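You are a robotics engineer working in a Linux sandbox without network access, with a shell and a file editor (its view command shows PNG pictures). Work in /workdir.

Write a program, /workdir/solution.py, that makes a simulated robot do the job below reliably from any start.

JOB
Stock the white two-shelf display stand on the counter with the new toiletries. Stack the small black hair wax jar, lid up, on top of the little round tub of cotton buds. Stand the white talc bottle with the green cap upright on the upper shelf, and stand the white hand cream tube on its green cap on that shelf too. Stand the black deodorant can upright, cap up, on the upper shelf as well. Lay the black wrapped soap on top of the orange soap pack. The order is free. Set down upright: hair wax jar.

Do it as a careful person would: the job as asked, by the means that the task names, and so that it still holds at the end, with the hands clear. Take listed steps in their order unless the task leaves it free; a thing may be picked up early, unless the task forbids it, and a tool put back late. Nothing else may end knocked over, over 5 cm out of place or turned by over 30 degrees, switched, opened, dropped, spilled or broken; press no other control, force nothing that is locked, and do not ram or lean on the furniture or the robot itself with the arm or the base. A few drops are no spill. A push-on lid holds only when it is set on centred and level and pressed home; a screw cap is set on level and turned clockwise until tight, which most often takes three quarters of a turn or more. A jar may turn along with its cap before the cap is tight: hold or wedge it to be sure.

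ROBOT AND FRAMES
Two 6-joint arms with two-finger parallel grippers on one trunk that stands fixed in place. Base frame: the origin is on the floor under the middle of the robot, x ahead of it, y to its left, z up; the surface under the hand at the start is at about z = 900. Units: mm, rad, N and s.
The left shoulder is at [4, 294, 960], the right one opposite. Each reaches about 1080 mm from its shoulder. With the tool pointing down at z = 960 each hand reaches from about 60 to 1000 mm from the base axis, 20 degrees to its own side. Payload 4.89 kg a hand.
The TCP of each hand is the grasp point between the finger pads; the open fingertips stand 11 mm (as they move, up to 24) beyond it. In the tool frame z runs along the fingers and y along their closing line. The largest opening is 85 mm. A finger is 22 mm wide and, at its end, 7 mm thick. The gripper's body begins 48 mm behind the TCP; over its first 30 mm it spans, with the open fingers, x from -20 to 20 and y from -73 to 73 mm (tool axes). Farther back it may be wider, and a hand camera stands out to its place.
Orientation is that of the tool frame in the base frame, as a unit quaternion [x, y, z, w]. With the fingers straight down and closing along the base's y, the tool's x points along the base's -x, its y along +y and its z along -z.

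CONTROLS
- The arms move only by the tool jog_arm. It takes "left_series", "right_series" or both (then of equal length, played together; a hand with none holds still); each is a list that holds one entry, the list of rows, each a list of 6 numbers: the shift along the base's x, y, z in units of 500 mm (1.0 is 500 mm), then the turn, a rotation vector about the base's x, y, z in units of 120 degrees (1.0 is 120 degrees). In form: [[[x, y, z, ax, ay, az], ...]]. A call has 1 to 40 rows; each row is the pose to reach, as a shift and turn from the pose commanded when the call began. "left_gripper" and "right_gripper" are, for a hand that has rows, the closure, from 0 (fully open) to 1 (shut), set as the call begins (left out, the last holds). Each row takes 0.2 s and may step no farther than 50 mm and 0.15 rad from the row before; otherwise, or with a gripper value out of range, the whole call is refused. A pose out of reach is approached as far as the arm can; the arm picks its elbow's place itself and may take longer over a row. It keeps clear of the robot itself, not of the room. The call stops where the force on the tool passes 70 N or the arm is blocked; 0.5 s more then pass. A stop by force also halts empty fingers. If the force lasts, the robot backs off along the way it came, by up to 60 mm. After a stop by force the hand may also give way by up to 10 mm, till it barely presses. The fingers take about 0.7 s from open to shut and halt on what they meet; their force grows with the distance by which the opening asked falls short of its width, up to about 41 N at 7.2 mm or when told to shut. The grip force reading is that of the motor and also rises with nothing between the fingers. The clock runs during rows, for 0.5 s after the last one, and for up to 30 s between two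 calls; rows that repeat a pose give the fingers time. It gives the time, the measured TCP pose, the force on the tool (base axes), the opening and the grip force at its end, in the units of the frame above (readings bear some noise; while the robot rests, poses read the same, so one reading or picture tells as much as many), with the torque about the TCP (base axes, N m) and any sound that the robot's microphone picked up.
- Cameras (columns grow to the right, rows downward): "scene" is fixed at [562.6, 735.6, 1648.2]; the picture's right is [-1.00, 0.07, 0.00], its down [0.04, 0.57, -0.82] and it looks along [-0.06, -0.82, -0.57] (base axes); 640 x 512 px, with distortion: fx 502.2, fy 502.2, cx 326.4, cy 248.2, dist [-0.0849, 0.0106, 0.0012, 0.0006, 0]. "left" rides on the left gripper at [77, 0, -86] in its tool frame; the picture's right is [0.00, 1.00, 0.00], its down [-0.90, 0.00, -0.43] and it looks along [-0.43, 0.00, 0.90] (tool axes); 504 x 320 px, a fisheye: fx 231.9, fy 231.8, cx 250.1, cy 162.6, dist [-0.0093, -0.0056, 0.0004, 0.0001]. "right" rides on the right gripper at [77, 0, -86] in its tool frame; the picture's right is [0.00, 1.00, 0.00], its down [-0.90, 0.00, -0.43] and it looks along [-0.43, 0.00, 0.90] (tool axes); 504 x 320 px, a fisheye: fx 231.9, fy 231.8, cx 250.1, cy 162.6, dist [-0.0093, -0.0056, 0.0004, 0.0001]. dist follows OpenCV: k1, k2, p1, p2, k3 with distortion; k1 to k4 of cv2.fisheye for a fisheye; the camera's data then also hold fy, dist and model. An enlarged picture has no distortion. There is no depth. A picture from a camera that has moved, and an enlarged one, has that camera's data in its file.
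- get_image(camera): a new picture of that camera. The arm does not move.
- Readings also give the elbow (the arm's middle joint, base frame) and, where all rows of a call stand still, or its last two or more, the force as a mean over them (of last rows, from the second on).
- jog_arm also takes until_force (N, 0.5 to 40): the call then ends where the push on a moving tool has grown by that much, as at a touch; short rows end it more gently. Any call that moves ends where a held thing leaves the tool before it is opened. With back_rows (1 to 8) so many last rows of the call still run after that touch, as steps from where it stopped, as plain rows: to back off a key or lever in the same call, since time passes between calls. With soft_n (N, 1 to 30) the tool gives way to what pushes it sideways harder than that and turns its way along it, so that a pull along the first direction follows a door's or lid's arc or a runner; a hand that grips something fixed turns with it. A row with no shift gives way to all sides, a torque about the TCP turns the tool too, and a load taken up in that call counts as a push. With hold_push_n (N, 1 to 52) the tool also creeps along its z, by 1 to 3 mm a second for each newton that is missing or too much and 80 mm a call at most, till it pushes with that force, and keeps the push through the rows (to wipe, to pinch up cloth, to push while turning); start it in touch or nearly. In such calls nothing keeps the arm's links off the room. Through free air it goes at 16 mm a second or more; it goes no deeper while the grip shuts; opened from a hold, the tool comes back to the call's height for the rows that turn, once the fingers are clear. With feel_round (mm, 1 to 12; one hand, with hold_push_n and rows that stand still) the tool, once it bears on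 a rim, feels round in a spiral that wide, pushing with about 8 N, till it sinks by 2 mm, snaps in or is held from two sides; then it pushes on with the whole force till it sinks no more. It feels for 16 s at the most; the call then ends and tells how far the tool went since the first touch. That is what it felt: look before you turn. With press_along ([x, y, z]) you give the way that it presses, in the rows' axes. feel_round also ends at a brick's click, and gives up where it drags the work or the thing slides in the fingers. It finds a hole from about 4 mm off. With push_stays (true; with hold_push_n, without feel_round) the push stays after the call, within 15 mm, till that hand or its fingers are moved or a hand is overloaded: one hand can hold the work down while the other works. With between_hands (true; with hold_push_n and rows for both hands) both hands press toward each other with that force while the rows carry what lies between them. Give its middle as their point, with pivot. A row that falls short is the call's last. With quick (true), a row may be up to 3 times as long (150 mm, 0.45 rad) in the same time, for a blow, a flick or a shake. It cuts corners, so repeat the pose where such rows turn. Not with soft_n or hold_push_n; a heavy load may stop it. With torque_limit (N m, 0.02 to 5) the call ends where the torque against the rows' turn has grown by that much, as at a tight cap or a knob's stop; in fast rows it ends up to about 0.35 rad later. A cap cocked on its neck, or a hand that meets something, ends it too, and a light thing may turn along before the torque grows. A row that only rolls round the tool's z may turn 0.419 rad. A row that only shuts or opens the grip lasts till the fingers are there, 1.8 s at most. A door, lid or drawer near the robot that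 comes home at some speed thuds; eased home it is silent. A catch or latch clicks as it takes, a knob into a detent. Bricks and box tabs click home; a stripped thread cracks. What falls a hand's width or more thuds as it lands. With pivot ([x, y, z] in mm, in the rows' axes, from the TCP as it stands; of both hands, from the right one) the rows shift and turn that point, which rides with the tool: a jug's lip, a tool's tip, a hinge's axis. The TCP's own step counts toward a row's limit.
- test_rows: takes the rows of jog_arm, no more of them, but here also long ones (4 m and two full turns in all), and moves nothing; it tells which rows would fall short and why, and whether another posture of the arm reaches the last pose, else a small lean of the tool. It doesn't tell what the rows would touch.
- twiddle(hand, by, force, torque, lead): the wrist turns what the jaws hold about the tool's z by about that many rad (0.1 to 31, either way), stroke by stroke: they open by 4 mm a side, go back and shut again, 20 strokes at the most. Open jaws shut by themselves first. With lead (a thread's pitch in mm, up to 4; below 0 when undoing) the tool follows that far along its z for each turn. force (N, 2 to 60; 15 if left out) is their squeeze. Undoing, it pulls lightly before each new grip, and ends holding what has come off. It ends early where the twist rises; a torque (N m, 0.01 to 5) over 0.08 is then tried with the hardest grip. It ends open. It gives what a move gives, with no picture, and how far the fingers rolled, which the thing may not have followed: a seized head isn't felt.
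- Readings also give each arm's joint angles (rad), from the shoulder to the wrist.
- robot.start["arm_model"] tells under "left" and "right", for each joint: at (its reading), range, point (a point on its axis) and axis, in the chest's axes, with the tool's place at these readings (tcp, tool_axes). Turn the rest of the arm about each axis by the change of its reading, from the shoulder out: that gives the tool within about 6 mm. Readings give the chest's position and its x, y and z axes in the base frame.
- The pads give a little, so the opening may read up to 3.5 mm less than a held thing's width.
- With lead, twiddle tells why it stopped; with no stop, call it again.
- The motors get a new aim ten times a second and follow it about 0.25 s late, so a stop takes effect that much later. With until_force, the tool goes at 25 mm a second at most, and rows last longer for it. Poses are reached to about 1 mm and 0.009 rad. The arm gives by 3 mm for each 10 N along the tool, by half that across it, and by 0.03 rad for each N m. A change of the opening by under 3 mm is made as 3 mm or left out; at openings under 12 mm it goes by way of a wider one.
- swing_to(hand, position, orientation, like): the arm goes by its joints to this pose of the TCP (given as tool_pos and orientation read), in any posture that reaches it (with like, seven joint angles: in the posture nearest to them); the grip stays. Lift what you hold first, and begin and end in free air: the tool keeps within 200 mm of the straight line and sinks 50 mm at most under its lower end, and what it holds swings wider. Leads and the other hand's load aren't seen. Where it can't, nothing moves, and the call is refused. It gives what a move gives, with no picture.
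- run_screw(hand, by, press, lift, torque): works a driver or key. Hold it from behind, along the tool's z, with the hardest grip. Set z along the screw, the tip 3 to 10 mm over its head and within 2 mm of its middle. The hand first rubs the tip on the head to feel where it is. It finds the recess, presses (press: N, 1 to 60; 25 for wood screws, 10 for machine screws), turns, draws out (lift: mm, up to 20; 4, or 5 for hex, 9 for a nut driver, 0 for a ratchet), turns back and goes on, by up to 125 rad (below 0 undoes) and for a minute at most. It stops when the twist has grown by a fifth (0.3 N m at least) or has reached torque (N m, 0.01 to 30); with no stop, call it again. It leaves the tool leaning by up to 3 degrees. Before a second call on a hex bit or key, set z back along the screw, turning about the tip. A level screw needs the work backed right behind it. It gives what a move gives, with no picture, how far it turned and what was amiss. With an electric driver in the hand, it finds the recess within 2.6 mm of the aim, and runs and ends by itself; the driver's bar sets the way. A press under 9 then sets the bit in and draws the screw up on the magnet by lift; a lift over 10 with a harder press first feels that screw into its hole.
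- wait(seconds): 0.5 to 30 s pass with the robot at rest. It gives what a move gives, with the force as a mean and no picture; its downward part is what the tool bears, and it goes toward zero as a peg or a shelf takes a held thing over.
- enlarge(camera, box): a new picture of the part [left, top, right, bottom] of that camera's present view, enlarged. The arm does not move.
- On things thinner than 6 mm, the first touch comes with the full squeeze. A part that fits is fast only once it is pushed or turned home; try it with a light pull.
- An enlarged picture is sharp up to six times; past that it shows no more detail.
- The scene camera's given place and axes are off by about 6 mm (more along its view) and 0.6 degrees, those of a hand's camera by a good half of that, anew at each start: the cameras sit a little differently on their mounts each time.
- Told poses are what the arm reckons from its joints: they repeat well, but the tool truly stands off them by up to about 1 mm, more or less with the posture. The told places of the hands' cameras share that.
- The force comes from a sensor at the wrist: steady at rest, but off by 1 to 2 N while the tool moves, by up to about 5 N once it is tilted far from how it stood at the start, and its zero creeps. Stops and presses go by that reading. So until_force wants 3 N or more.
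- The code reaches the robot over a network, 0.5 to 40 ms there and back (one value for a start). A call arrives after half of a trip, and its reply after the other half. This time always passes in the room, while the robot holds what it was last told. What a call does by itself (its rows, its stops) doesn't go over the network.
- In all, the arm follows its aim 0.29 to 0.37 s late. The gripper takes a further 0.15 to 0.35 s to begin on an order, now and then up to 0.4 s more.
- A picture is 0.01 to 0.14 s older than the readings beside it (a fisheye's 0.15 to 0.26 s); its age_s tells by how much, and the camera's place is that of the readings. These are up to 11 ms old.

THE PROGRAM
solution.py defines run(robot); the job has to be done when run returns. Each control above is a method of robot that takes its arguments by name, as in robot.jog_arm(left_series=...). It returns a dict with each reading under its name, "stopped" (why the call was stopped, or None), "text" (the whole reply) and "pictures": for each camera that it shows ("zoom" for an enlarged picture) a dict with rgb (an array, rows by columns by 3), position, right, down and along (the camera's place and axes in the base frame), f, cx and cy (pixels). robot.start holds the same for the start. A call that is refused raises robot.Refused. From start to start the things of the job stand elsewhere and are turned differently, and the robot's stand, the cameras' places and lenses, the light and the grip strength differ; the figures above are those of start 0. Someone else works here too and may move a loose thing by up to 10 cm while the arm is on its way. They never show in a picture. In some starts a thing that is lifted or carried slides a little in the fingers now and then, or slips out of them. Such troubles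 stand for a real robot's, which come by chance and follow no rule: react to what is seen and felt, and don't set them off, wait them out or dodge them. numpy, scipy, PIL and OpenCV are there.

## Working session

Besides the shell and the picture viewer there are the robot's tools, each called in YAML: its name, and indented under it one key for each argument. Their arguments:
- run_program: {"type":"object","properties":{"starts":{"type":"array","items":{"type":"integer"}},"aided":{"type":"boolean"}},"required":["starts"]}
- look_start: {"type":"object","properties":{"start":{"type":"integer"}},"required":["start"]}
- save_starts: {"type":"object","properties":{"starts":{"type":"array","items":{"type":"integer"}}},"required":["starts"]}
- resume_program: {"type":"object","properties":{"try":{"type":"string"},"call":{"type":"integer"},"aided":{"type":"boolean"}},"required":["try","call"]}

Start 0 reads:
time: 0.0
left_tool_pos: [362.1, 138.9, 1399.4]
left_orientation: [0.001, 1.0, -0.001, 0.001]
left_force: [0.0, 0.0, 0.0]
left_ft_torque: [0.0, 0.0, 0.0]
left_finger_gap: 85.2
left_grasp_force: 0.0
left_joint angles: [0.419, -0.016, 0.0, 0.874, 0.859, 1.571, 0.417]
left_elbow: [51.1, 416.0, 1384.8]
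right_tool_pos: [366.4, -128.4, 1398.5]
right_orientation: [0.0, 1.0, 0.0, -0.001]
right_force: [0.0, 0.0, 0.0]
right_ft_torque: [0.0, 0.0, 0.0]
right_finger_gap: 85.2
right_grasp_force: 0.1
right_joint angles: [0.438, 0.01, 0.0, 0.85, 0.859, 1.571, 0.438]
right_elbow: [61.0, -412.3, 1384.9]
chest position: [-0.1, 0.1, 959.8]
chest axes: [[1.0, 0.0, 0.0], [0.0, 1.0, 0.0], [0.0, 0.0, 1.0]]
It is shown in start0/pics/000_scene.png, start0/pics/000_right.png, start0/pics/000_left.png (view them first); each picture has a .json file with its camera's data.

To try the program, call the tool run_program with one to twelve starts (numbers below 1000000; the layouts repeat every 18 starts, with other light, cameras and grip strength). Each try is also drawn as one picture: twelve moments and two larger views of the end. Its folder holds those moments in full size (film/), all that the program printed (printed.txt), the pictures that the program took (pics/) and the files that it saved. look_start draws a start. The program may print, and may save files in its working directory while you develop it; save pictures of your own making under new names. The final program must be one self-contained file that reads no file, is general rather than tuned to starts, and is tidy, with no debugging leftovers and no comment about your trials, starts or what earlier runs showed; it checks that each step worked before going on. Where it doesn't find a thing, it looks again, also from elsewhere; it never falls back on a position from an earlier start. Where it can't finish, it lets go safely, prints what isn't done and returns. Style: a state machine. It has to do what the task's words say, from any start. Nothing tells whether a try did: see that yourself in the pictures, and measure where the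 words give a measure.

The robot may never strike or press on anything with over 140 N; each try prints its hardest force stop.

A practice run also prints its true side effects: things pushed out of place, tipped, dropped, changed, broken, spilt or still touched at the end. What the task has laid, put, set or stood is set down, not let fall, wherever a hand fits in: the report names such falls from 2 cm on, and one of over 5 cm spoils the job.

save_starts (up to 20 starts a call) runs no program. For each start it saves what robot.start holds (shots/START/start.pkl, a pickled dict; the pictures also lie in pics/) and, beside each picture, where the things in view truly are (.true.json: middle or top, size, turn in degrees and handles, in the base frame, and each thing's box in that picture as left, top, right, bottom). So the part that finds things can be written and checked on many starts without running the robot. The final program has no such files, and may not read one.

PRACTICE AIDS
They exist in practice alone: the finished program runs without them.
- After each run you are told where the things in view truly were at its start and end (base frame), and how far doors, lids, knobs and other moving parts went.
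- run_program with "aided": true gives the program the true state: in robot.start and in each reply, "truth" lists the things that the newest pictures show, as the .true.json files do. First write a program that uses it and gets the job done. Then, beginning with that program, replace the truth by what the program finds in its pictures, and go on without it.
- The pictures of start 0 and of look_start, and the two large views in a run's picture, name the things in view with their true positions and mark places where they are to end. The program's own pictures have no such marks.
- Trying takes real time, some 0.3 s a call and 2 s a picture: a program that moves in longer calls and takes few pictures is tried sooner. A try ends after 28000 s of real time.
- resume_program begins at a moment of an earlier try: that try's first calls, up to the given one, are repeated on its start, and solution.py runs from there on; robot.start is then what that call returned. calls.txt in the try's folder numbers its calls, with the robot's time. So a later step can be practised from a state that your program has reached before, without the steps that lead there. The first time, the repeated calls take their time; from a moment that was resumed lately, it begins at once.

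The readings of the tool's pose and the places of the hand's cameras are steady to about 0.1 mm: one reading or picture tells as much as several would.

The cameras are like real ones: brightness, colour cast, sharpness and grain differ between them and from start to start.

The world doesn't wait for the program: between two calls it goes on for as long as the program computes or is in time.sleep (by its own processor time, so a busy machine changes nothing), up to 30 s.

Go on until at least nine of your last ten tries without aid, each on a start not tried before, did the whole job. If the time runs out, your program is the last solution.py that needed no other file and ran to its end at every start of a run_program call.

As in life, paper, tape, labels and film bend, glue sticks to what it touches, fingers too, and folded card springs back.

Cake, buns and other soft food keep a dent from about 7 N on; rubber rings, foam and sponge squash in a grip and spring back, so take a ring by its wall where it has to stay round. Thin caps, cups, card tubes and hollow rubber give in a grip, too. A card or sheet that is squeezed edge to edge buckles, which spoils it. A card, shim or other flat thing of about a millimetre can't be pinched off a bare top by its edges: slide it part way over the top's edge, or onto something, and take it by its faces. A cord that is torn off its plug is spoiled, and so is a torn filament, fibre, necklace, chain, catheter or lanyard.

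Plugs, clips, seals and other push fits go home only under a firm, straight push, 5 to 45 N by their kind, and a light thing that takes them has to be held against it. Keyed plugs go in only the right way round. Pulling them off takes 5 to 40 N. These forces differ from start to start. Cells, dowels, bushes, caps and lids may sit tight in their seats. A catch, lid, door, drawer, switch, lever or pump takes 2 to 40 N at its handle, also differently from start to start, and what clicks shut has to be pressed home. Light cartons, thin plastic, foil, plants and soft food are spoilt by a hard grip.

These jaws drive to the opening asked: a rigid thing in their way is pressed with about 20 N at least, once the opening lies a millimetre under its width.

```bash
cd /workdir; ls -laR . | head -50; cat start0/pics/*.json; nproc; python3 -c "import cv2, scipy, numpy, sys; print(cv2.__version__, scipy.__version__, numpy.__version__, sys.version)"; pip list 2>/dev/null
```

```text
.:
total 16
drwxr-xr-x  4 agent agent 4096 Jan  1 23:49 .
drwxr-xr-x 22 root  root  4096 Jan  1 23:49 ..
drwxr-xr-x  2 agent agent 4096 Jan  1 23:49 pics
drwxr-xr-x  3 agent agent 4096 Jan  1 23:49 start0

./pics:
total 8
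drwxr-xr-x 2 agent agent 4096 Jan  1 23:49 .
drwxr-xr-x 4 agent agent 4096 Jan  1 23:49 ..

./start0:
total 12
drwxr-xr-x 3 agent agent 4096 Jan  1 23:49 .
drwxr-xr-x 4 agent agent 4096 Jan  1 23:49 ..
drwxr-xr-x 2 agent agent 4096 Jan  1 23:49 pics

./start0/pics:
total 828
drwxr-xr-x 2 agent agent   4096 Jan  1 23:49 .
drwxr-xr-x 3 agent agent   4096 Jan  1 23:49 ..
-rw-r--r-- 1 agent agent    272 Jan  1  1970 000_left.json
-rw-r--r-- 1 agent agent 205048 Jan  1  1970 000_left.png
-rw-r--r-- 1 agent agent    271 Jan  1  1970 000_right.json
-rw-r--r-- 1 agent agent 215218 Jan  1  1970 000_right.png
-rw-r--r-- 1 agent agent    274 Jan  1  1970 000_scene.json
-rw-r--r-- 1 agent agent 401346 Jan  1  1970 000_scene.png
{"position": [285.9, 138.0, 1485.2], "right": [0.0024, 1.0, -0.0029], "down": [0.9022, -0.0009, 0.4313], "along": [0.4313, -0.0037, -0.9022], "f": 231.9, "cx": 250.1, "cy": 162.6, "fy": 231.8, "dist": [-0.0093, -0.0056, 0.0004, 0.0001], "model": "fisheye", "age_s": 0.241}{"position": [290.0, -128.2, 1484.3], "right": [0.001, 1.0, -0.0027], "down": [0.9032, 0.0002, 0.4293], "along": [0.4293, -0.0028, -0.9032], "f": 231.9, "cx": 250.1, "cy": 162.6, "fy": 231.8, "dist": [-0.0093, -0.0056, 0.0004, 0.0001], "model": "fisheye", "age_s": 0.181}{"position": [562.6, 735.6, 1648.2], "right": [-0.9975, 0.0701, 0.0], "down": [0.0398, 0.5671, -0.8227], "along": [-0.0576, -0.8206, -0.5685], "f": 502.2, "cx": 326.4, "cy": 248.2, "fy": 502.2, "dist": [-0.0849, 0.0106, 0.0012, 0.0006, 0], "model": "radial", "age_s": 0.094}2
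4.12.0 1.16.1 2.3.5 3.13.15 (main, Aug  5 2026, 12:25:43) [GCC 15.3.0]
```

View /workdir/start0/pics/000_scene.png

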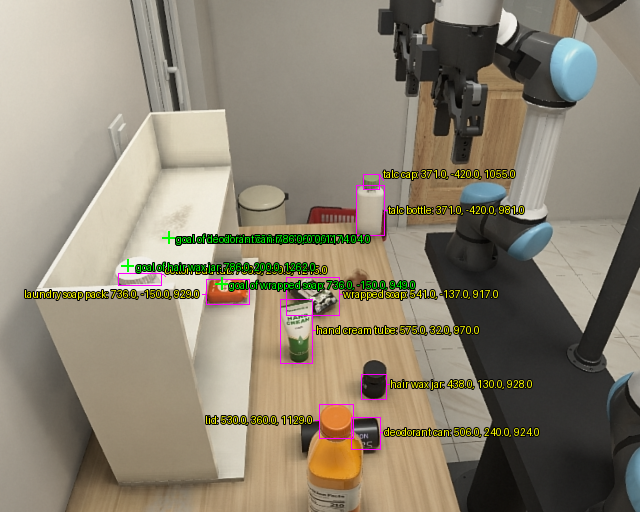

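View /workdir/start0/pics/000_left.png

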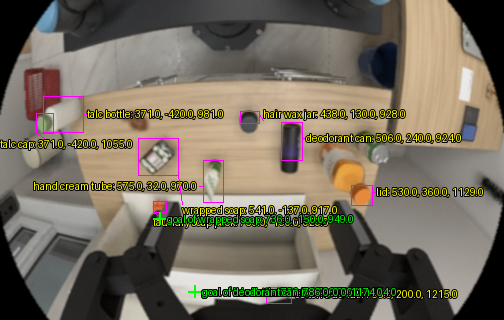

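View /workdir/start0/pics/000_right.png

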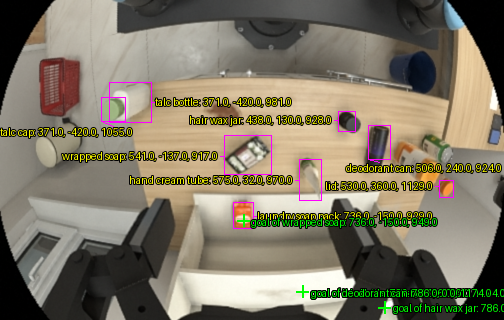

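save_starts:
  starts: [0,1,2,3,4,5,6,7,8,9,10,11,12,13,14,15,16,17]

```text
shots/0: start.pkl, pics/000_scene.true.json, pics/000_right.true.json, pics/000_left.true.json
shots/1: start.pkl, pics/000_scene.true.json, pics/000_right.true.json, pics/000_left.true.json
shots/2: start.pkl, pics/000_scene.true.json, pics/000_right.true.json, pics/000_left.true.json
shots/3: start.pkl, pics/000_scene.true.json, pics/000_right.true.json, pics/000_left.true.json
shots/4: start.pkl, pics/000_scene.true.json, pics/000_right.true.json, pics/000_left.true.json
shots/5: start.pkl, pics/000_scene.true.json, pics/000_right.true.json, pics/000_left.true.json
shots/6: start.pkl, pics/000_scene.true.json, pics/000_right.true.json, pics/000_left.true.json
shots/7: start.pkl, pics/000_scene.true.json, pics/000_right.true.json, pics/000_left.true.json
shots/8: start.pkl, pics/000_scene.true.json, pics/000_right.true.json, pics/000_left.true.json
shots/9: start.pkl, pics/000_scene.true.json, pics/000_right.true.json, pics/000_left.true.json
shots/10: start.pkl, pics/000_scene.true.json, pics/000_right.true.json, pics/000_left.true.json
shots/11: start.pkl, pics/000_scene.true.json, pics/000_right.true.json, pics/000_left.true.json
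shots/12: start.pkl, pics/000_scene.true.json, pics/000_right.true.json, pics/000_left.true.json
shots/13: start.pkl, pics/000_scene.true.json, pics/000_right.true.json, pics/000_left.true.json
shots/14: start.pkl, pics/000_scene.true.json, pics/000_right.true.json, pics/000_left.true.json
shots/15: start.pkl, pics/000_scene.true.json, pics/000_right.true.json, pics/000_left.true.json
shots/16: start.pkl, pics/000_scene.true.json, pics/000_right.true.json, pics/000_left.true.json
shots/17: start.pkl, pics/000_scene.true.json, pics/000_right.true.json, pics/000_left.true.json
```

```bash
cd /workdir; ls shots/0 shots/0/pics; for c in scene left right; do echo; cat shots/0/pics/000_$c.true.json; done; python3 -c "
import pickle
d=pickle.load(open('shots/0/start.pkl','rb'))
for k,v in d.items():
    if k=='pictures':
        for c,p in v.items(): print(c,{a:(b if a!='rgb' else b.shape) for a,b in p.items()})
    else: print(k,repr(v))
"
```

```text
shots/0:
pics
start.pkl

shots/0/pics:
000_left.json
000_left.png
000_left.true.json
000_right.json
000_right.png
000_right.true.json
000_scene.json
000_scene.png
000_scene.true.json

{"time_s": 0.0, "things": [{"name": "hair wax jar", "centre": [438.0, 130.0, 928.0], "size": [47.0, 47.0, 56.0], "yaw": 90.0, "tilt": 0, "foot_top_z": [900.0, 956.0], "box": [361, 374, 386, 399]}, {"name": "cotton bud tub", "centre": [786.0, 200.0, 1215.0], "size": [55.0, 55.0, 82.0], "yaw": 90.0, "tilt": 0, "foot_top_z": [1174.0, 1256.0], "box": [118, 273, 161, 285]}, {"name": "talc bottle", "centre": [371.0, -420.0, 981.0], "size": [70.0, 47.0, 163.0], "yaw": -10.0, "tilt": 0, "foot_top_z": [900.0, 1063.0], "box": [356, 185, 384, 235]}, {"name": "upper display shelf", "top": [786.0, 0.0, 1174.0], "size": [146.0, 560.0], "yaw": 0.0}, {"name": "hand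 cream tube", "centre": [575.0, 32.0, 970.0], "size": [62.0, 40.0, 140.0], "yaw": -167.0, "tilt": 0, "foot_top_z": [900.0, 1040.0], "box": [280, 299, 312, 363]}, {"name": "deodorant can", "centre": [506.0, 240.0, 924.0], "size": [49.0, 49.0, 116.0], "yaw": 90.0, "tilt": 90, "foot_top_z": [898.0, 950.0], "box": [351, 417, 380, 449]}, {"name": "wrapped soap", "centre": [541.0, -137.0, 917.0], "size": [64.0, 112.0, 34.0], "yaw": 38.0, "tilt": 0, "foot_top_z": [900.0, 934.0], "box": [286, 277, 339, 315]}, {"name": "laundry soap pack", "centre": [736.0, -150.0, 929.0], "size": [55.0, 100.0, 34.0], "yaw": 90.0, "tilt": 0, "foot_top_z": [912.0, 946.0], "box": [206, 279, 249, 304]}, {"name": "lid", "centre": [530.0, 360.0, 1129.0], "size": [41.0, 41.0, 15.0], "yaw": -100.0, "tilt": 0, "foot_top_z": [1121.0, 1136.0], "box": [319, 404, 353, 438]}, {"name": "talc cap", "centre": [371.0, -420.0, 1055.0], "size": [44.0, 44.0, 22.0], "yaw": -10.0, "tilt": 0, "foot_top_z": [1044.0, 1066.0], "box": [363, 174, 379, 189]}]}
{"time_s": 0.0, "things": [{"name": "hair wax jar", "centre": [438.0, 130.0, 928.0], "size": [47.0, 47.0, 56.0], "yaw": 90.0, "tilt": 0, "foot_top_z": [900.0, 956.0], "box": [240, 111, 259, 123]}, {"name": "cotton bud tub", "centre": [786.0, 200.0, 1215.0], "size": [55.0, 55.0, 82.0], "yaw": 90.0, "tilt": 0, "foot_top_z": [1174.0, 1256.0], "box": [266, 287, 291, 303]}, {"name": "talc bottle", "centre": [371.0, -420.0, 981.0], "size": [70.0, 47.0, 163.0], "yaw": -10.0, "tilt": 0, "foot_top_z": [900.0, 1063.0], "box": [43, 96, 83, 132]}, {"name": "upper display shelf", "top": [786.0, 0.0, 1174.0], "size": [146.0, 560.0], "yaw": 0.0}, {"name": "hand cream tube", "centre": [575.0, 32.0, 970.0], "size": [62.0, 40.0, 140.0], "yaw": -167.0, "tilt": 0, "foot_top_z": [900.0, 1040.0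], "box": [203, 160, 223, 202]}, {"name": "deodorant can", "centre": [506.0, 240.0, 924.0], "size": [49.0, 49.0, 116.0], "yaw": 90.0, "tilt": 90, "foot_top_z": [898.0, 950.0], "box": [281, 122, 302, 160]}, {"name": "wrapped soap", "centre": [541.0, -137.0, 917.0], "size": [64.0, 112.0, 34.0], "yaw": 38.0, "tilt": 0, "foot_top_z": [900.0, 934.0], "box": [138, 138, 178, 175]}, {"name": "laundry soap pack", "centre": [736.0, -150.0, 929.0], "size": [55.0, 100.0, 34.0], "yaw": 90.0, "tilt": 0, "foot_top_z": [912.0, 946.0], "box": [153, 201, 166, 212]}, {"name": "lid", "centre": [530.0, 360.0, 1129.0], "size": [41.0, 41.0, 15.0], "yaw": -100.0, "tilt": 0, "foot_top_z": [1121.0, 1136.0], "box": [351, 185, 372, 205]}, {"name": "talc cap", "centre": [371.0, -420.0, 1055.0], "size": [44.0, 44.0, 22.0], "yaw": -10.0, "tilt": 0, "foot_top_z": [1044.0, 1066.0], "box": [36, 113, 53, 133]}]}
{"time_s": 0.0, "things": [{"name": "hair wax jar", "centre": [438.0, 130.0, 928.0], "size": [47.0, 47.0, 56.0], "yaw": 90.0, "tilt": 0, "foot_top_z": [900.0, 956.0], "box": [338, 111, 355, 131]}, {"name": "cotton bud tub", "centre": [786.0, 200.0, 1215.0], "size": [55.0, 55.0, 82.0], "yaw": 90.0, "tilt": 0, "foot_top_z": [1174.0, 1256.0]}, {"name": "talc bottle", "centre": [371.0, -420.0, 981.0], "size": [70.0, 47.0, 163.0], "yaw": -10.0, "tilt": 0, "foot_top_z": [900.0, 1063.0], "box": [109, 82, 151, 122]}, {"name": "upper display shelf", "top": [786.0, 0.0, 1174.0], "size": [146.0, 560.0], "yaw": 0.0}, {"name": "hand cream tube", "centre": [575.0, 32.0, 970.0], "size": [62.0, 40.0, 140.0], "yaw": -167.0, "tilt": 0, "foot_top_z": [900.0, 1040.0], "box": [299, 159, 321, 200]}, {"name": "deodorant can", "centre": [506.0, 240.0, 924.0], "size": [49.0, 49.0, 116.0], "yaw": 90.0, "tilt": 90, "foot_top_z":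 [898.0, 950.0], "box": [368, 125, 390, 159]}, {"name": "wrapped soap", "centre": [541.0, -137.0, 917.0], "size": [64.0, 112.0, 34.0], "yaw": 38.0, "tilt": 0, "foot_top_z": [900.0, 934.0], "box": [224, 135, 271, 174]}, {"name": "laundry soap pack", "centre": [736.0, -150.0, 929.0], "size": [55.0, 100.0, 34.0], "yaw": 90.0, "tilt": 0, "foot_top_z": [912.0, 946.0], "box": [233, 202, 253, 228]}, {"name": "lid", "centre": [530.0, 360.0, 1129.0], "size": [41.0, 41.0, 15.0], "yaw": -100.0, "tilt": 0, "foot_top_z": [1121.0, 1136.0], "box": [439, 180, 453, 197]}, {"name": "talc cap", "centre": [371.0, -420.0, 1055.0], "size": [44.0, 44.0, 22.0], "yaw": -10.0, "tilt": 0, "foot_top_z": [1044.0, 1066.0], "box": [101, 97, 125, 121]}]}stopped None
text 'time: 0.0\nleft_tool_pos: [362.1, 138.9, 1399.4]\nleft_orientation: [0.001, 1.0, -0.001, 0.001]\nleft_force: [0.0, 0.0, 0.0]\nleft_ft_torque: [0.0, 0.0, 0.0]\nleft_finger_gap: 85.2\nleft_grasp_force: 0.0\nleft_joint angles: [0.419, -0.016, 0.0, 0.874, 0.859, 1.571, 0.417]\nleft_elbow: [51.1, 416.0, 1384.8]\nright_tool_pos: [366.4, -128.4, 1398.5]\nright_orientation: [0.0, 1.0, 0.0, -0.001]\nright_force: [0.0, 0.0, 0.0]\nright_ft_torque: [0.0, 0.0, 0.0]\nright_finger_gap: 85.2\nright_grasp_force: 0.1\nright_joint angles: [0.438, 0.01, 0.0, 0.85, 0.859, 1.571, 0.438]\nright_elbow: [61.0, -412.3, 1384.9]\nchest position: [-0.1, 0.1, 959.8]\nchest axes: [[1.0, 0.0, 0.0], [0.0, 1.0, 0.0], [0.0, 0.0, 1.0]]'
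time 0.0
left_tool_pos [362.1, 138.9, 1399.4]
left_orientation [0.001, 1.0, -0.001, 0.001]
left_force [0.0, 0.0, 0.0]
left_ft_torque [0.0, 0.0, 0.0]
left_finger_gap 85.2
left_grasp_force 0.0
left_joint angles [0.419, -0.016, 0.0, 0.874, 0.859, 1.571, 0.417]
left_elbow [51.1, 416.0, 1384.8]
right_tool_pos [366.4, -128.4, 1398.5]
right_orientation [0.0, 1.0, 0.0, -0.001]
right_force [0.0, 0.0, 0.0]
right_ft_torque [0.0, 0.0, 0.0]
right_finger_gap 85.2
right_grasp_force 0.1
right_joint angles [0.438, 0.01, 0.0, 0.85, 0.859, 1.571, 0.438]
right_elbow [61.0, -412.3, 1384.9]
chest position [-0.1, 0.1, 959.8]
chest axes [[1.0, 0.0, 0.0], [0.0, 1.0, 0.0], [0.0, 0.0, 1.0]]
scene {'position': array([ 562.6,  735.6, 1648.2]), 'right': array([-0.9975,  0.0701,  0.    ]), 'down': array([ 0.0398,  0.5671, -0.8227]), 'along': array([-0.0576, -0.8206, -0.5685]), 'f': 502.2, 'cx': 326.4, 'cy': 248.2, 'fy': 502.2, 'dist': array([-0.0849,  0.0106,  0.0012,  0.0006,  0.    ]), 'model': 'radial', 'age_s': 0.094, 'rgb': (512, 640, 3)}
right {'position': array([ 290. , -128.2, 1484.3]), 'right': array([ 0.001 ,  1.    , -0.0027]), 'down': array([9.032e-01, 2.000e-04, 4.293e-01]), 'along': array([ 0.4293, -0.0028, -0.9032]), 'f': 231.9, 'cx': 250.1, 'cy': 162.6, 'fy': 231.8, 'dist': array([-0.0093, -0.0056,  0.0004,  0.0001]), 'model': 'fisheye', 'age_s': 0.181, 'rgb': (320, 504, 3)}
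left {'position': array([ 285.9,  138. , 1485.2]), 'right': array([ 0.0024,  1.    , -0.0029]), 'down': array([ 9.022e-01, -9.000e-04,  4.313e-01]), 'along': array([ 0.4313, -0.0037, -0.9022]), 'f': 231.9, 'cx': 250.1, 'cy': 162.6, 'fy': 231.8, 'dist': array([-0.0093, -0.0056,  0.0004,  0.0001]), 'model': 'fisheye', 'age_s': 0.241, 'rgb': (320, 504, 3)}
arm_model {'left': {'at': [0.41836, -0.01553, 0.0, 0.87354, 0.8594, 1.57027, 0.41661], 'range': [[-2.96706, 2.96706], [-1.65806, 1.95477], [0.0, 0.0], [0.03491, 2.86234], [-1.15192, 4.76475], [-2.96706, 2.96706], [-3.05433, 3.05433]], 'point': [[60.0, 420.0, 0.0], [3.9, 293.9, 0.0], [3.9, 293.9, 0.0], [51.1, 416.3, 424.9], [322.1, 295.8, 681.3], [270.5, 179.7, 681.3], [362.0, 139.0, 581.4]], 'axis': [[0.0, 0.0, -1.0], [0.4063, 0.9137, 0.0], [0.0, 0.0, 0.0], [0.4063, 0.9137, 0.0], [-0.4063, -0.9137, 0.0], [0.9137, -0.4063, 0.0014], [-0.0011, 0.001, 1.0]], 'slides': [False, False, False, False, False, False, False], 'tcp': [362.2, 138.9, 439.4], 'tool_axes': [[-1.0, 0.0017, -0.0011], [0.0017, 1.0, -0.001], [0.0011, -0.001, -1.0]]}, 'right': {'at': [0.43825, 0.00995, 0.0, 0.8505, 0.85905, 1.57097, 0.4386], 'range': [[-2.96706, 2.96706], [-1.65806, 1.95477], [0.0, 0.0], [0.03491, 2.86234], [-1.15192, 4.76475], [-2.96706, 2.96706], [-3.05433, 3.05433]], 'point': [[60.0, -420.0, 0.0], [1.4, -295.0, 0.0], [1.4, -295.0, 0.0], [60.8, -411.9, 425.0], [329.9, -285.8, 680.6], [276.0, -170.8, 680.6], [366.5, -128.4, 580.5]], 'axis': [[0.0, 0.0, 1.0], [-0.4244, 0.9055, 0.0], [0.0, 0.0, 0.0], [-0.4244, 0.9055, 0.0], [0.4244, -0.9055, 0.0], [-0.9055, -0.4244, 0.0013], [-0.0011, -0.0007, -1.0]], 'slides': [False, False, False, False, False, False, False], 'tcp': [366.3, -128.5, 438.4], 'tool_axes': [[-1.0, 0.0004, 0.0011], [0.0004, 1.0, -0.0007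], [-0.0011, -0.0007, -1.0]]}}
```

```bash
cd /workdir; cat > /tmp/tab.py <<'E'
import json,pickle,sys
for s in range(18):
    T={}
    for c in ['scene','left','right']:
        for t in json.load(open(f'shots/{s}/pics/000_{c}.true.json'))['things']:
            T.setdefault(t['name'],t)
    d=pickle.load(open(f'shots/{s}/start.pkl','rb'))
    print('==',s,d['left_tool_pos'],d['right_tool_pos'],d['chest position'],d['pictures']['scene']['position'],d['pictures']['scene']['along'], d['pictures']['left']['f'])
    for n,t in T.items():
        print('   ',n,t.get('centre',t.get('top')),t['size'],t['yaw'],t.get('tilt'),t.get('foot_top_z'))
E
python3 /tmp/tab.py
python3 -c "
from PIL import Image
for k in range(3):
  M=Image.new('RGB',(1920,1024))
  for i in range(6):
    M.paste(Image.open(f'shots/{k*6+i}/pics/000_scene.png'),((i%3)*640,(i//3)*512))
  M.save(f'/tmp/m{k}.png')
"
```

```text
== 0 [362.1, 138.9, 1399.4] [366.4, -128.4, 1398.5] [-0.1, 0.1, 959.8] [ 562.6  735.6 1648.2] [-0.0576 -0.8206 -0.5685] 231.9
    hair wax jar [438.0, 130.0, 928.0] [47.0, 47.0, 56.0] 90.0 0 [900.0, 956.0]
    cotton bud tub [786.0, 200.0, 1215.0] [55.0, 55.0, 82.0] 90.0 0 [1174.0, 1256.0]
    talc bottle [371.0, -420.0, 981.0] [70.0, 47.0, 163.0] -10.0 0 [900.0, 1063.0]
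    upper display shelf [786.0, 0.0, 1174.0] [146.0, 560.0] 0.0 None None
    hand cream tube [575.0, 32.0, 970.0] [62.0, 40.0, 140.0] -167.0 0 [900.0, 1040.0]
    deodorant can [506.0, 240.0, 924.0] [49.0, 49.0, 116.0] 90.0 90 [898.0, 950.0]
    wrapped soap [541.0, -137.0, 917.0] [64.0, 112.0, 34.0] 38.0 0 [900.0, 934.0]
    laundry soap pack [736.0, -150.0, 929.0] [55.0, 100.0, 34.0] 90.0 0 [912.0, 946.0]
    lid [530.0, 360.0, 1129.0] [41.0, 41.0, 15.0] -100.0 0 [1121.0, 1136.0]
    talc cap [371.0, -420.0, 1055.0] [44.0, 44.0, 22.0] -10.0 0 [1044.0, 1066.0]
== 1 [339.7, 187.4, 1398.9] [355.6, -154.4, 1398.8] [0.0, -0.0, 960.1] [ 647.9  621.1 1790.6] [-0.0844 -0.6853 -0.7233] 231.9
    hair wax jar [538.0, 130.0, 928.0] [47.0, 47.0, 56.0] 90.0 0 [900.0, 956.0]
    cotton bud tub [886.0, 200.0, 1215.0] [55.0, 55.0, 82.0] 90.0 0 [1174.0, 1256.0]
    talc bottle [619.0, -327.0, 981.0] [70.0, 47.0, 163.0] 47.0 0 [900.0, 1063.0]
    upper display shelf [886.0, 0.0, 1174.0] [146.0, 560.0] 0.0 None None
    hand cream tube [487.0, 231.0, 970.0] [62.0, 40.0, 140.0] -146.0 0 [900.0, 1040.0]
    deodorant can [606.0, 240.0, 924.0] [49.0, 49.0, 116.0] 90.0 90 [898.0, 950.0]
    wrapped soap [710.0, -150.0, 917.0] [64.0, 112.0, 34.0] -8.0 0 [900.0, 934.0]
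    laundry soap pack [836.0, -150.0, 929.0] [55.0, 100.0, 34.0] 90.0 0 [912.0, 946.0]
    lid [630.0, 360.0, 1129.0] [41.0, 41.0, 15.0] -100.0 0 [1121.0, 1136.0]
== 2 [324.6, 212.5, 1399.1] [370.1, -115.9, 1398.8] [0.1, -0.0, 960.0] [ 394.6 -687.3 1748.1] [ 0.1159  0.7359 -0.667 ] 231.9
    hair wax jar [438.0, 180.0, 928.0] [47.0, 47.0, 56.0] 90.0 0 [900.0, 956.0]
    cotton bud tub [786.0, 250.0, 1215.0] [55.0, 55.0, 82.0] 90.0 0 [1174.0, 1256.0]
    talc bottle [489.0, -323.0, 981.0] [70.0, 47.0, 163.0] -122.0 0 [900.0, 1063.0]
    upper display shelf [786.0, 50.0, 1174.0] [146.0, 560.0] 0.0 None None
    hand cream tube [614.0, 93.0, 970.0] [62.0, 40.0, 140.0] -62.0 0 [900.0, 1040.0]
    deodorant can [506.0, 290.0, 924.0] [49.0, 49.0, 116.0] 90.0 90 [898.0, 950.0]
    wrapped soap [431.0, -6.0, 917.0] [64.0, 112.0, 34.0] -48.0 0 [900.0, 934.0]
    laundry soap pack [736.0, -100.0, 929.0] [55.0, 100.0, 34.0] 90.0 0 [912.0, 946.0]
    lid [530.0, 410.0, 1129.0] [41.0, 41.0, 15.0] -100.0 0 [1121.0, 1136.0]
    talc cap [489.0, -323.0, 1055.0] [44.0, 44.0, 22.0] -122.0 0 [1044.0, 1066.0]
== 3 [348.7, 170.6, 1398.5] [369.5, -118.3, 1429.6] [0.0, 0.1, 960.0] [ 455.1 -533.1 1907.3] [ 0.1048  0.6105 -0.785 ] 231.9
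    hair wax jar [488.0, 130.0, 928.0] [47.0, 47.0, 56.0] 90.0 0 [900.0, 956.0]
    cotton bud tub [836.0, 200.0, 1215.0] [55.0, 55.0, 82.0] 90.0 0 [1174.0, 1256.0]
    talc bottle [454.0, -131.0, 981.0] [70.0, 47.0, 163.0] 84.0 0 [900.0, 1063.0]
    upper display shelf [836.0, 0.0, 1174.0] [146.0, 560.0] 0.0 None None
    hand cream tube [541.0, 55.0, 970.0] [62.0, 40.0, 140.0] -81.0 0 [900.0, 1040.0]
    deodorant can [556.0, 240.0, 924.0] [49.0, 49.0, 116.0] 90.0 90 [898.0, 950.0]
    wrapped soap [577.0, -108.0, 917.0] [64.0, 112.0, 34.0] -87.0 0 [900.0, 934.0]
    laundry soap pack [786.0, -150.0, 929.0] [55.0, 100.0, 34.0] 90.0 0 [912.0, 946.0]
    talc cap [454.0, -131.0, 1055.0] [44.0, 44.0, 22.0] 84.0 0 [1044.0, 1066.0]
    lid [580.0, 360.0, 1129.0] [41.0, 41.0, 15.0] -100.0 0 [1121.0, 1136.0]
== 4 [375.6, 96.1, 1399.1] [334.2, -197.5, 1399.4] [-0.1, 0.1, 960.0] [ 475.8 -599.9 1890.4] [ 0.0887  0.5715 -0.8158] 231.9
    hair wax jar [488.0, 130.0, 928.0] [47.0, 47.0, 56.0] 90.0 0 [900.0, 956.0]
    cotton bud tub [836.0, 200.0, 1215.0] [55.0, 55.0, 82.0] 90.0 0 [1174.0, 1256.0]
    talc bottle [633.0, -402.0, 981.0] [70.0, 47.0, 163.0] 159.0 0 [900.0, 1063.0]
    upper display shelf [836.0, 0.0, 1174.0] [146.0, 560.0] 0.0 None None
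    hand cream tube [494.0, -147.0, 970.0] [62.0, 40.0, 140.0] -165.0 0 [900.0, 1040.0]
    deodorant can [556.0, 240.0, 924.0] [49.0, 49.0, 116.0] 90.0 90 [898.0, 950.0]
    wrapped soap [557.0, -262.0, 917.0] [64.0, 112.0, 34.0] -8.0 0 [900.0, 934.0]
    laundry soap pack [786.0, -150.0, 929.0] [55.0, 100.0, 34.0] 90.0 0 [912.0, 946.0]
    lid [580.0, 360.0, 1129.0] [41.0, 41.0, 15.0] -100.0 0 [1121.0, 1136.0]
== 5 [353.9, 159.1, 1399.2] [372.5, -108.0, 1398.9] [0.0, 0.1, 960.2] [ 596.3  620.5 1817.9] [-0.0869 -0.6629 -0.7436] 231.9
    hair wax jar [438.0, 130.0, 928.0] [47.0, 47.0, 56.0] 90.0 0 [900.0, 956.0]
    cotton bud tub [786.0, 200.0, 1215.0] [55.0, 55.0, 82.0] 90.0 0 [1174.0, 1256.0]
    talc bottle [471.0, -21.0, 981.0] [70.0, 47.0, 163.0] 38.0 0 [900.0, 1063.0]
    upper display shelf [786.0, 0.0, 1174.0] [146.0, 560.0] 0.0 None None
    hand cream tube [538.0, 77.0, 970.0] [62.0, 40.0, 140.0] 135.0 0 [900.0, 1040.0]
    deodorant can [506.0, 240.0, 924.0] [49.0, 49.0, 116.0] 90.0 90 [898.0, 950.0]
    wrapped soap [474.0, -208.0, 917.0] [64.0, 112.0, 34.0] 177.0 0 [900.0, 934.0]
    laundry soap pack [736.0, -150.0, 929.0] [55.0, 100.0, 34.0] 90.0 0 [912.0, 946.0]
    talc cap [471.0, -21.0, 1055.0] [44.0, 44.0, 22.0] 38.0 0 [1044.0, 1066.0]
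    lid [530.0, 360.0, 1129.0] [41.0, 41.0, 15.0] -100.0 0 [1121.0, 1136.0]
== 6 [326.6, 209.6, 1440.6] [366.6, -125.8, 1398.9] [-0.1, -0.1, 960.0] [ 538.9  593.7 1867.8] [ 0.0289 -0.6186 -0.7852] 231.9
    hair wax jar [488.0, 130.0, 928.0] [47.0, 47.0, 56.0] 90.0 0 [900.0, 956.0]
    cotton bud tub [836.0, 200.0, 1215.0] [55.0, 55.0, 82.0] 90.0 0 [1174.0, 1256.0]
    talc bottle [449.0, -5.0, 981.0] [70.0, 47.0, 163.0] -82.0 0 [900.0, 1063.0]
    upper display shelf [836.0, 0.0, 1174.0] [146.0, 560.0] 0.0 None None
    hand cream tube [592.0, 137.0, 970.0] [62.0, 40.0, 140.0] 130.0 0 [900.0, 1040.0]
    deodorant can [556.0, 240.0, 924.0] [49.0, 49.0, 116.0] 90.0 90 [898.0, 950.0]
    wrapped soap [594.0, -70.0, 917.0] [64.0, 112.0, 34.0] -33.0 0 [900.0, 934.0]
    laundry soap pack [786.0, -150.0, 929.0] [55.0, 100.0, 34.0] 90.0 0 [912.0, 946.0]
    talc cap [449.0, -5.0, 1055.0] [44.0, 44.0, 22.0] -82.0 0 [1044.0, 1066.0]
    lid [580.0, 360.0, 1129.0] [41.0, 41.0, 15.0] -100.0 0 [1121.0, 1136.0]
== 7 [331.1, 202.5, 1398.9] [355.4, -155.8, 1398.8] [-0.0, 0.2, 960.1] [ 327.4  665.  1700.7] [ 0.2139 -0.7275 -0.6519] 231.9
    hair wax jar [438.0, 180.0, 928.0] [47.0, 47.0, 56.0] 90.0 0 [900.0, 956.0]
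    cotton bud tub [786.0, 250.0, 1215.0] [55.0, 55.0, 82.0] 90.0 0 [1174.0, 1256.0]
    talc bottle [541.0, -330.0, 981.0] [70.0, 47.0, 163.0] -88.0 0 [900.0, 1063.0]
    upper display shelf [786.0, 50.0, 1174.0] [146.0, 560.0] 0.0 None None
    hand cream tube [382.0, 64.0, 970.0] [62.0, 40.0, 140.0] 133.0 0 [900.0, 1040.0]
    deodorant can [506.0, 290.0, 924.0] [49.0, 49.0, 116.0] 90.0 90 [898.0, 950.0]
    wrapped soap [426.0, -87.0, 917.0] [64.0, 112.0, 34.0] -78.0 0 [900.0, 934.0]
    laundry soap pack [736.0, -100.0, 929.0] [55.0, 100.0, 34.0] 90.0 0 [912.0, 946.0]
    lid [530.0, 410.0, 1129.0] [41.0, 41.0, 15.0] -100.0 0 [1121.0, 1136.0]
    talc cap [541.0, -330.0, 1055.0] [44.0, 44.0, 22.0] -88.0 0 [1044.0, 1066.0]
== 8 [336.8, 193.9, 1398.4] [358.0, -149.0, 1398.1] [0.2, 0.0, 959.9] [ 373.9 -739.3 1704.5] [ 0.1496  0.7791 -0.6088] 231.9
    hair wax jar [488.0, 130.0, 928.0] [47.0, 47.0, 56.0] 90.0 0 [900.0, 956.0]
    cotton bud tub [836.0, 200.0, 1215.0] [55.0, 55.0, 82.0] 90.0 0 [1174.0, 1256.0]
    talc bottle [653.0, -97.0, 981.0] [70.0, 47.0, 163.0] -50.0 0 [900.0, 1063.0]
    upper display shelf [836.0, 0.0, 1174.0] [146.0, 560.0] 0.0 None None
    hand cream tube [414.0, 52.0, 970.0] [62.0, 40.0, 140.0] -128.0 0 [900.0, 1040.0]
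    deodorant can [556.0, 240.0, 924.0] [49.0, 49.0, 116.0] 90.0 90 [898.0, 950.0]
    wrapped soap [433.0, -231.0, 917.0] [64.0, 112.0, 34.0] 15.0 0 [900.0, 934.0]
    laundry soap pack [786.0, -150.0, 929.0] [55.0, 100.0, 34.0] 90.0 0 [912.0, 946.0]
    lid [580.0, 360.0, 1129.0] [41.0, 41.0, 15.0] -100.0 0 [1121.0, 1136.0]
== 9 [338.2, 191.3, 1398.7] [372.9, -106.8, 1398.2] [0.0, 0.1, 959.8] [ 388.2  710.8 1728.5] [ 0.2285 -0.7035 -0.6729] 231.9
    hair wax jar [488.0, 230.0, 928.0] [47.0, 47.0, 56.0] 90.0 0 [900.0, 956.0]
    cotton bud tub [836.0, 300.0, 1215.0] [55.0, 55.0, 82.0] 90.0 0 [1174.0, 1256.0]
    talc bottle [557.0, -329.0, 981.0] [70.0, 47.0, 163.0] -2.0 0 [900.0, 1063.0]
    upper display shelf [836.0, 100.0, 1174.0] [146.0, 560.0] 0.0 None None
    hand cream tube [547.0, 216.0, 970.0] [62.0, 40.0, 140.0] -94.0 0 [900.0, 1040.0]
    deodorant can [556.0, 340.0, 924.0] [49.0, 49.0, 116.0] 90.0 90 [898.0, 950.0]
    wrapped soap [470.0, -90.0, 917.0] [64.0, 112.0, 34.0] -169.0 0 [900.0, 934.0]
    laundry soap pack [786.0, -50.0, 929.0] [55.0, 100.0, 34.0] 90.0 0 [912.0, 946.0]
    talc cap [557.0, -329.0, 1055.0] [44.0, 44.0, 22.0] -2.0 0 [1044.0, 1066.0]
    lid [580.0, 460.0, 1129.0] [41.0, 41.0, 15.0] -100.0 0 [1121.0, 1136.0]
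== 10 [336.6, 193.2, 1434.2] [371.3, -111.6, 1398.8] [0.1, 0.1, 960.1] [ 303.8 -739.3 2136.8] [ 0.2149  0.5999 -0.7707] 231.9
    hair wax jar [538.0, 180.0, 928.0] [47.0, 47.0, 56.0] 90.0 0 [900.0, 956.0]
    cotton bud tub [886.0, 250.0, 1215.0] [55.0, 55.0, 82.0] 90.0 0 [1174.0, 1256.0]
    talc bottle [466.0, -190.0, 981.0] [70.0, 47.0, 163.0] -3.0 0 [900.0, 1063.0]
    upper display shelf [886.0, 50.0, 1174.0] [146.0, 560.0] 0.0 None None
    hand cream tube [610.0, 89.0, 970.0] [62.0, 40.0, 140.0] 90.0 0 [900.0, 1040.0]
    deodorant can [606.0, 290.0, 924.0] [49.0, 49.0, 116.0] 90.0 90 [898.0, 950.0]
    wrapped soap [596.0, -221.0, 917.0] [64.0, 112.0, 34.0] 9.0 0 [900.0, 934.0]
    laundry soap pack [836.0, -100.0, 929.0] [55.0, 100.0, 34.0] 90.0 0 [912.0, 946.0]
    talc cap [466.0, -190.0, 1055.0] [44.0, 44.0, 22.0] -3.0 0 [1044.0, 1066.0]
== 11 [338.4, 190.1, 1398.0] [368.5, -121.6, 1435.5] [-0.2, 0.0, 960.1] [ 468.7  605.1 1782.1] [ 0.1956 -0.6434 -0.7401] 231.9
    hair wax jar [538.0, 180.0, 928.0] [47.0, 47.0, 56.0] 90.0 0 [900.0, 956.0]
    cotton bud tub [886.0, 250.0, 1215.0] [55.0, 55.0, 82.0] 90.0 0 [1174.0, 1256.0]
    talc bottle [675.0, -304.0, 981.0] [70.0, 47.0, 163.0] -51.0 0 [900.0, 1063.0]
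    upper display shelf [886.0, 50.0, 1174.0] [146.0, 560.0] 0.0 None None
    hand cream tube [507.0, 27.0, 970.0] [62.0, 40.0, 140.0] -6.0 0 [900.0, 1040.0]
    deodorant can [606.0, 290.0, 924.0] [49.0, 49.0, 116.0] 90.0 90 [898.0, 950.0]
    wrapped soap [653.0, 128.0, 917.0] [64.0, 112.0, 34.0] 13.0 0 [900.0, 934.0]
    laundry soap pack [836.0, -100.0, 929.0] [55.0, 100.0, 34.0] 90.0 0 [912.0, 946.0]
== 12 [335.4, 194.4, 1398.9] [372.9, -106.7, 1398.6] [-0.2, -0.1, 960.2] [ 301.9  685.2 2197. ] [ 0.1806 -0.5264 -0.8308] 231.9
    hair wax jar [438.0, 130.0, 928.0] [47.0, 47.0, 56.0] 90.0 0 [900.0, 956.0]
    cotton bud tub [786.0, 200.0, 1215.0] [55.0, 55.0, 82.0] 90.0 0 [1174.0, 1256.0]
    talc bottle [496.0, -299.0, 981.0] [70.0, 47.0, 163.0] 57.0 0 [900.0, 1063.0]
    upper display shelf [786.0, 0.0, 1174.0] [146.0, 560.0] 0.0 None None
    hand cream tube [361.0, 184.0, 970.0] [62.0, 40.0, 140.0] 0.0 0 [900.0, 1040.0]
    deodorant can [506.0, 240.0, 924.0] [49.0, 49.0, 116.0] 90.0 90 [898.0, 950.0]
    wrapped soap [548.0, -45.0, 917.0] [64.0, 112.0, 34.0] -24.0 0 [900.0, 934.0]
    laundry soap pack [736.0, -150.0, 929.0] [55.0, 100.0, 34.0] 90.0 0 [912.0, 946.0]
    lid [530.0, 360.0, 1129.0] [41.0, 41.0, 15.0] -100.0 0 [1121.0, 1136.0]
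    talc cap [496.0, -299.0, 1055.0] [44.0, 44.0, 22.0] 57.0 0 [1044.0, 1066.0]
== 13 [354.5, 156.8, 1422.6] [357.6, -152.3, 1399.2] [0.0, -0.1, 959.9] [ 317.7  651.3 1737.1] [ 0.2865 -0.7112 -0.6419] 231.9
    hair wax jar [488.0, 130.0, 928.0] [47.0, 47.0, 56.0] 90.0 0 [900.0, 956.0]
    cotton bud tub [836.0, 200.0, 1215.0] [55.0, 55.0, 82.0] 90.0 0 [1174.0, 1256.0]
    talc bottle [482.0, -60.0, 981.0] [70.0, 47.0, 163.0] 8.0 0 [900.0, 1063.0]
    upper display shelf [836.0, 0.0, 1174.0] [146.0, 560.0] 0.0 None None
    hand cream tube [662.0, 128.0, 970.0] [62.0, 40.0, 140.0] -36.0 0 [900.0, 1040.0]
    deodorant can [556.0, 240.0, 924.0] [49.0, 49.0, 116.0] 90.0 90 [898.0, 950.0]
    wrapped soap [505.0, 20.0, 917.0] [64.0, 112.0, 34.0] -90.0 0 [900.0, 934.0]
    laundry soap pack [786.0, -150.0, 929.0] [55.0, 100.0, 34.0] 90.0 0 [912.0, 946.0]
    talc cap [482.0, -60.0, 1055.0] [44.0, 44.0, 22.0] 8.0 0 [1044.0, 1066.0]
    lid [580.0, 360.0, 1129.0] [41.0, 41.0, 15.0] -100.0 0 [1121.0, 1136.0]
== 14 [360.0, 143.9, 1399.0] [366.1, -128.7, 1398.6] [-0.2, -0.1, 960.0] [ 379.5 -573.7 1820.2] [ 0.3206  0.5994 -0.7334] 231.9
    hair wax jar [538.0, 130.0, 928.0] [47.0, 47.0, 56.0] 90.0 0 [900.0, 956.0]
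    cotton bud tub [886.0, 200.0, 1215.0] [55.0, 55.0, 82.0] 90.0 0 [1174.0, 1256.0]
    talc bottle [611.0, -297.0, 981.0] [70.0, 47.0, 163.0] 130.0 0 [900.0, 1063.0]
    upper display shelf [886.0, 0.0, 1174.0] [146.0, 560.0] 0.0 None None
    hand cream tube [718.0, 49.0, 970.0] [62.0, 40.0, 140.0] 90.0 0 [900.0, 1040.0]
    deodorant can [606.0, 240.0, 924.0] [49.0, 49.0, 116.0] 90.0 90 [898.0, 950.0]
    wrapped soap [692.0, -156.0, 917.0] [64.0, 112.0, 34.0] 69.0 0 [900.0, 934.0]
    laundry soap pack [836.0, -150.0, 929.0] [55.0, 100.0, 34.0] 90.0 0 [912.0, 946.0]
    lid [630.0, 360.0, 1129.0] [41.0, 41.0, 15.0] -100.0 0 [1121.0, 1136.0]
== 15 [337.2, 191.3, 1427.3] [355.2, -156.8, 1399.0] [0.0, 0.1, 959.9] [ 502.4  685.5 1721.1] [ 0.0824 -0.7336 -0.6746] 231.9
    hair wax jar [488.0, 180.0, 928.0] [47.0, 47.0, 56.0] 90.0 0 [900.0, 956.0]
    cotton bud tub [836.0, 250.0, 1215.0] [55.0, 55.0, 82.0] 90.0 0 [1174.0, 1256.0]
    talc bottle [536.0, -360.0, 981.0] [70.0, 47.0, 163.0] 84.0 0 [900.0, 1063.0]
    upper display shelf [836.0, 50.0, 1174.0] [146.0, 560.0] 0.0 None None
    hand cream tube [492.0, 116.0, 970.0] [62.0, 40.0, 140.0] 172.0 0 [900.0, 1040.0]
    deodorant can [556.0, 290.0, 924.0] [49.0, 49.0, 116.0] 90.0 90 [898.0, 950.0]
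    wrapped soap [478.0, -37.0, 917.0] [64.0, 112.0, 34.0] 86.0 0 [900.0, 934.0]
    laundry soap pack [786.0, -100.0, 929.0] [55.0, 100.0, 34.0] 90.0 0 [912.0, 946.0]
    talc cap [536.0, -360.0, 1055.0] [44.0, 44.0, 22.0] 84.0 0 [1044.0, 1066.0]
    lid [580.0, 410.0, 1129.0] [41.0, 41.0, 15.0] -100.0 0 [1121.0, 1136.0]
== 16 [360.5, 143.9, 1399.1] [348.0, -170.7, 1433.9] [-0.1, -0.2, 960.1] [ 513.  -655.1 1812.3] [ 0.0337  0.7152 -0.6981] 231.9
    hair wax jar [488.0, 130.0, 928.0] [47.0, 47.0, 56.0] 90.0 0 [900.0, 956.0]
    cotton bud tub [836.0, 200.0, 1215.0] [55.0, 55.0, 82.0] 90.0 0 [1174.0, 1256.0]
    talc bottle [561.0, -208.0, 981.0] [70.0, 47.0, 163.0] -144.0 0 [900.0, 1063.0]
    upper display shelf [836.0, 0.0, 1174.0] [146.0, 560.0] 0.0 None None
    hand cream tube [440.0, -29.0, 970.0] [62.0, 40.0, 140.0] 76.0 0 [900.0, 1040.0]
    deodorant can [556.0, 240.0, 924.0] [49.0, 49.0, 116.0] 90.0 90 [898.0, 950.0]
    wrapped soap [601.0, 3.0, 917.0] [64.0, 112.0, 34.0] 134.0 0 [900.0, 934.0]
    laundry soap pack [786.0, -150.0, 929.0] [55.0, 100.0, 34.0] 90.0 0 [912.0, 946.0]
    lid [580.0, 360.0, 1129.0] [41.0, 41.0, 15.0] -100.0 0 [1121.0, 1136.0]
    talc cap [561.0, -208.0, 1055.0] [44.0, 44.0, 22.0] -144.0 0 [1044.0, 1066.0]
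== 17 [360.5, 143.3, 1398.7] [374.6, -100.0, 1423.4] [-0.0, 0.1, 960.1] [ 595.5  527.7 1862.6] [-0.0843 -0.5683 -0.8185] 231.9
    hair wax jar [438.0, 180.0, 928.0] [47.0, 47.0, 56.0] 90.0 0 [900.0, 956.0]
    cotton bud tub [786.0, 250.0, 1215.0] [55.0, 55.0, 82.0] 90.0 0 [1174.0, 1256.0]
    talc bottle [655.0, -310.0, 981.0] [70.0, 47.0, 163.0] -146.0 0 [900.0, 1063.0]
    upper display shelf [786.0, 50.0, 1174.0] [146.0, 560.0] 0.0 None None
    hand cream tube [572.0, 122.0, 970.0] [62.0, 40.0, 140.0] 125.0 0 [900.0, 1040.0]
    deodorant can [506.0, 290.0, 924.0] [49.0, 49.0, 116.0] 90.0 90 [898.0, 950.0]
    wrapped soap [468.0, -161.0, 917.0] [64.0, 112.0, 34.0] -97.0 0 [900.0, 934.0]
    laundry soap pack [736.0, -100.0, 929.0] [55.0, 100.0, 34.0] 90.0 0 [912.0, 946.0]
    lid [530.0, 410.0, 1129.0] [41.0, 41.0, 15.0] -100.0 0 [1121.0, 1136.0]
```

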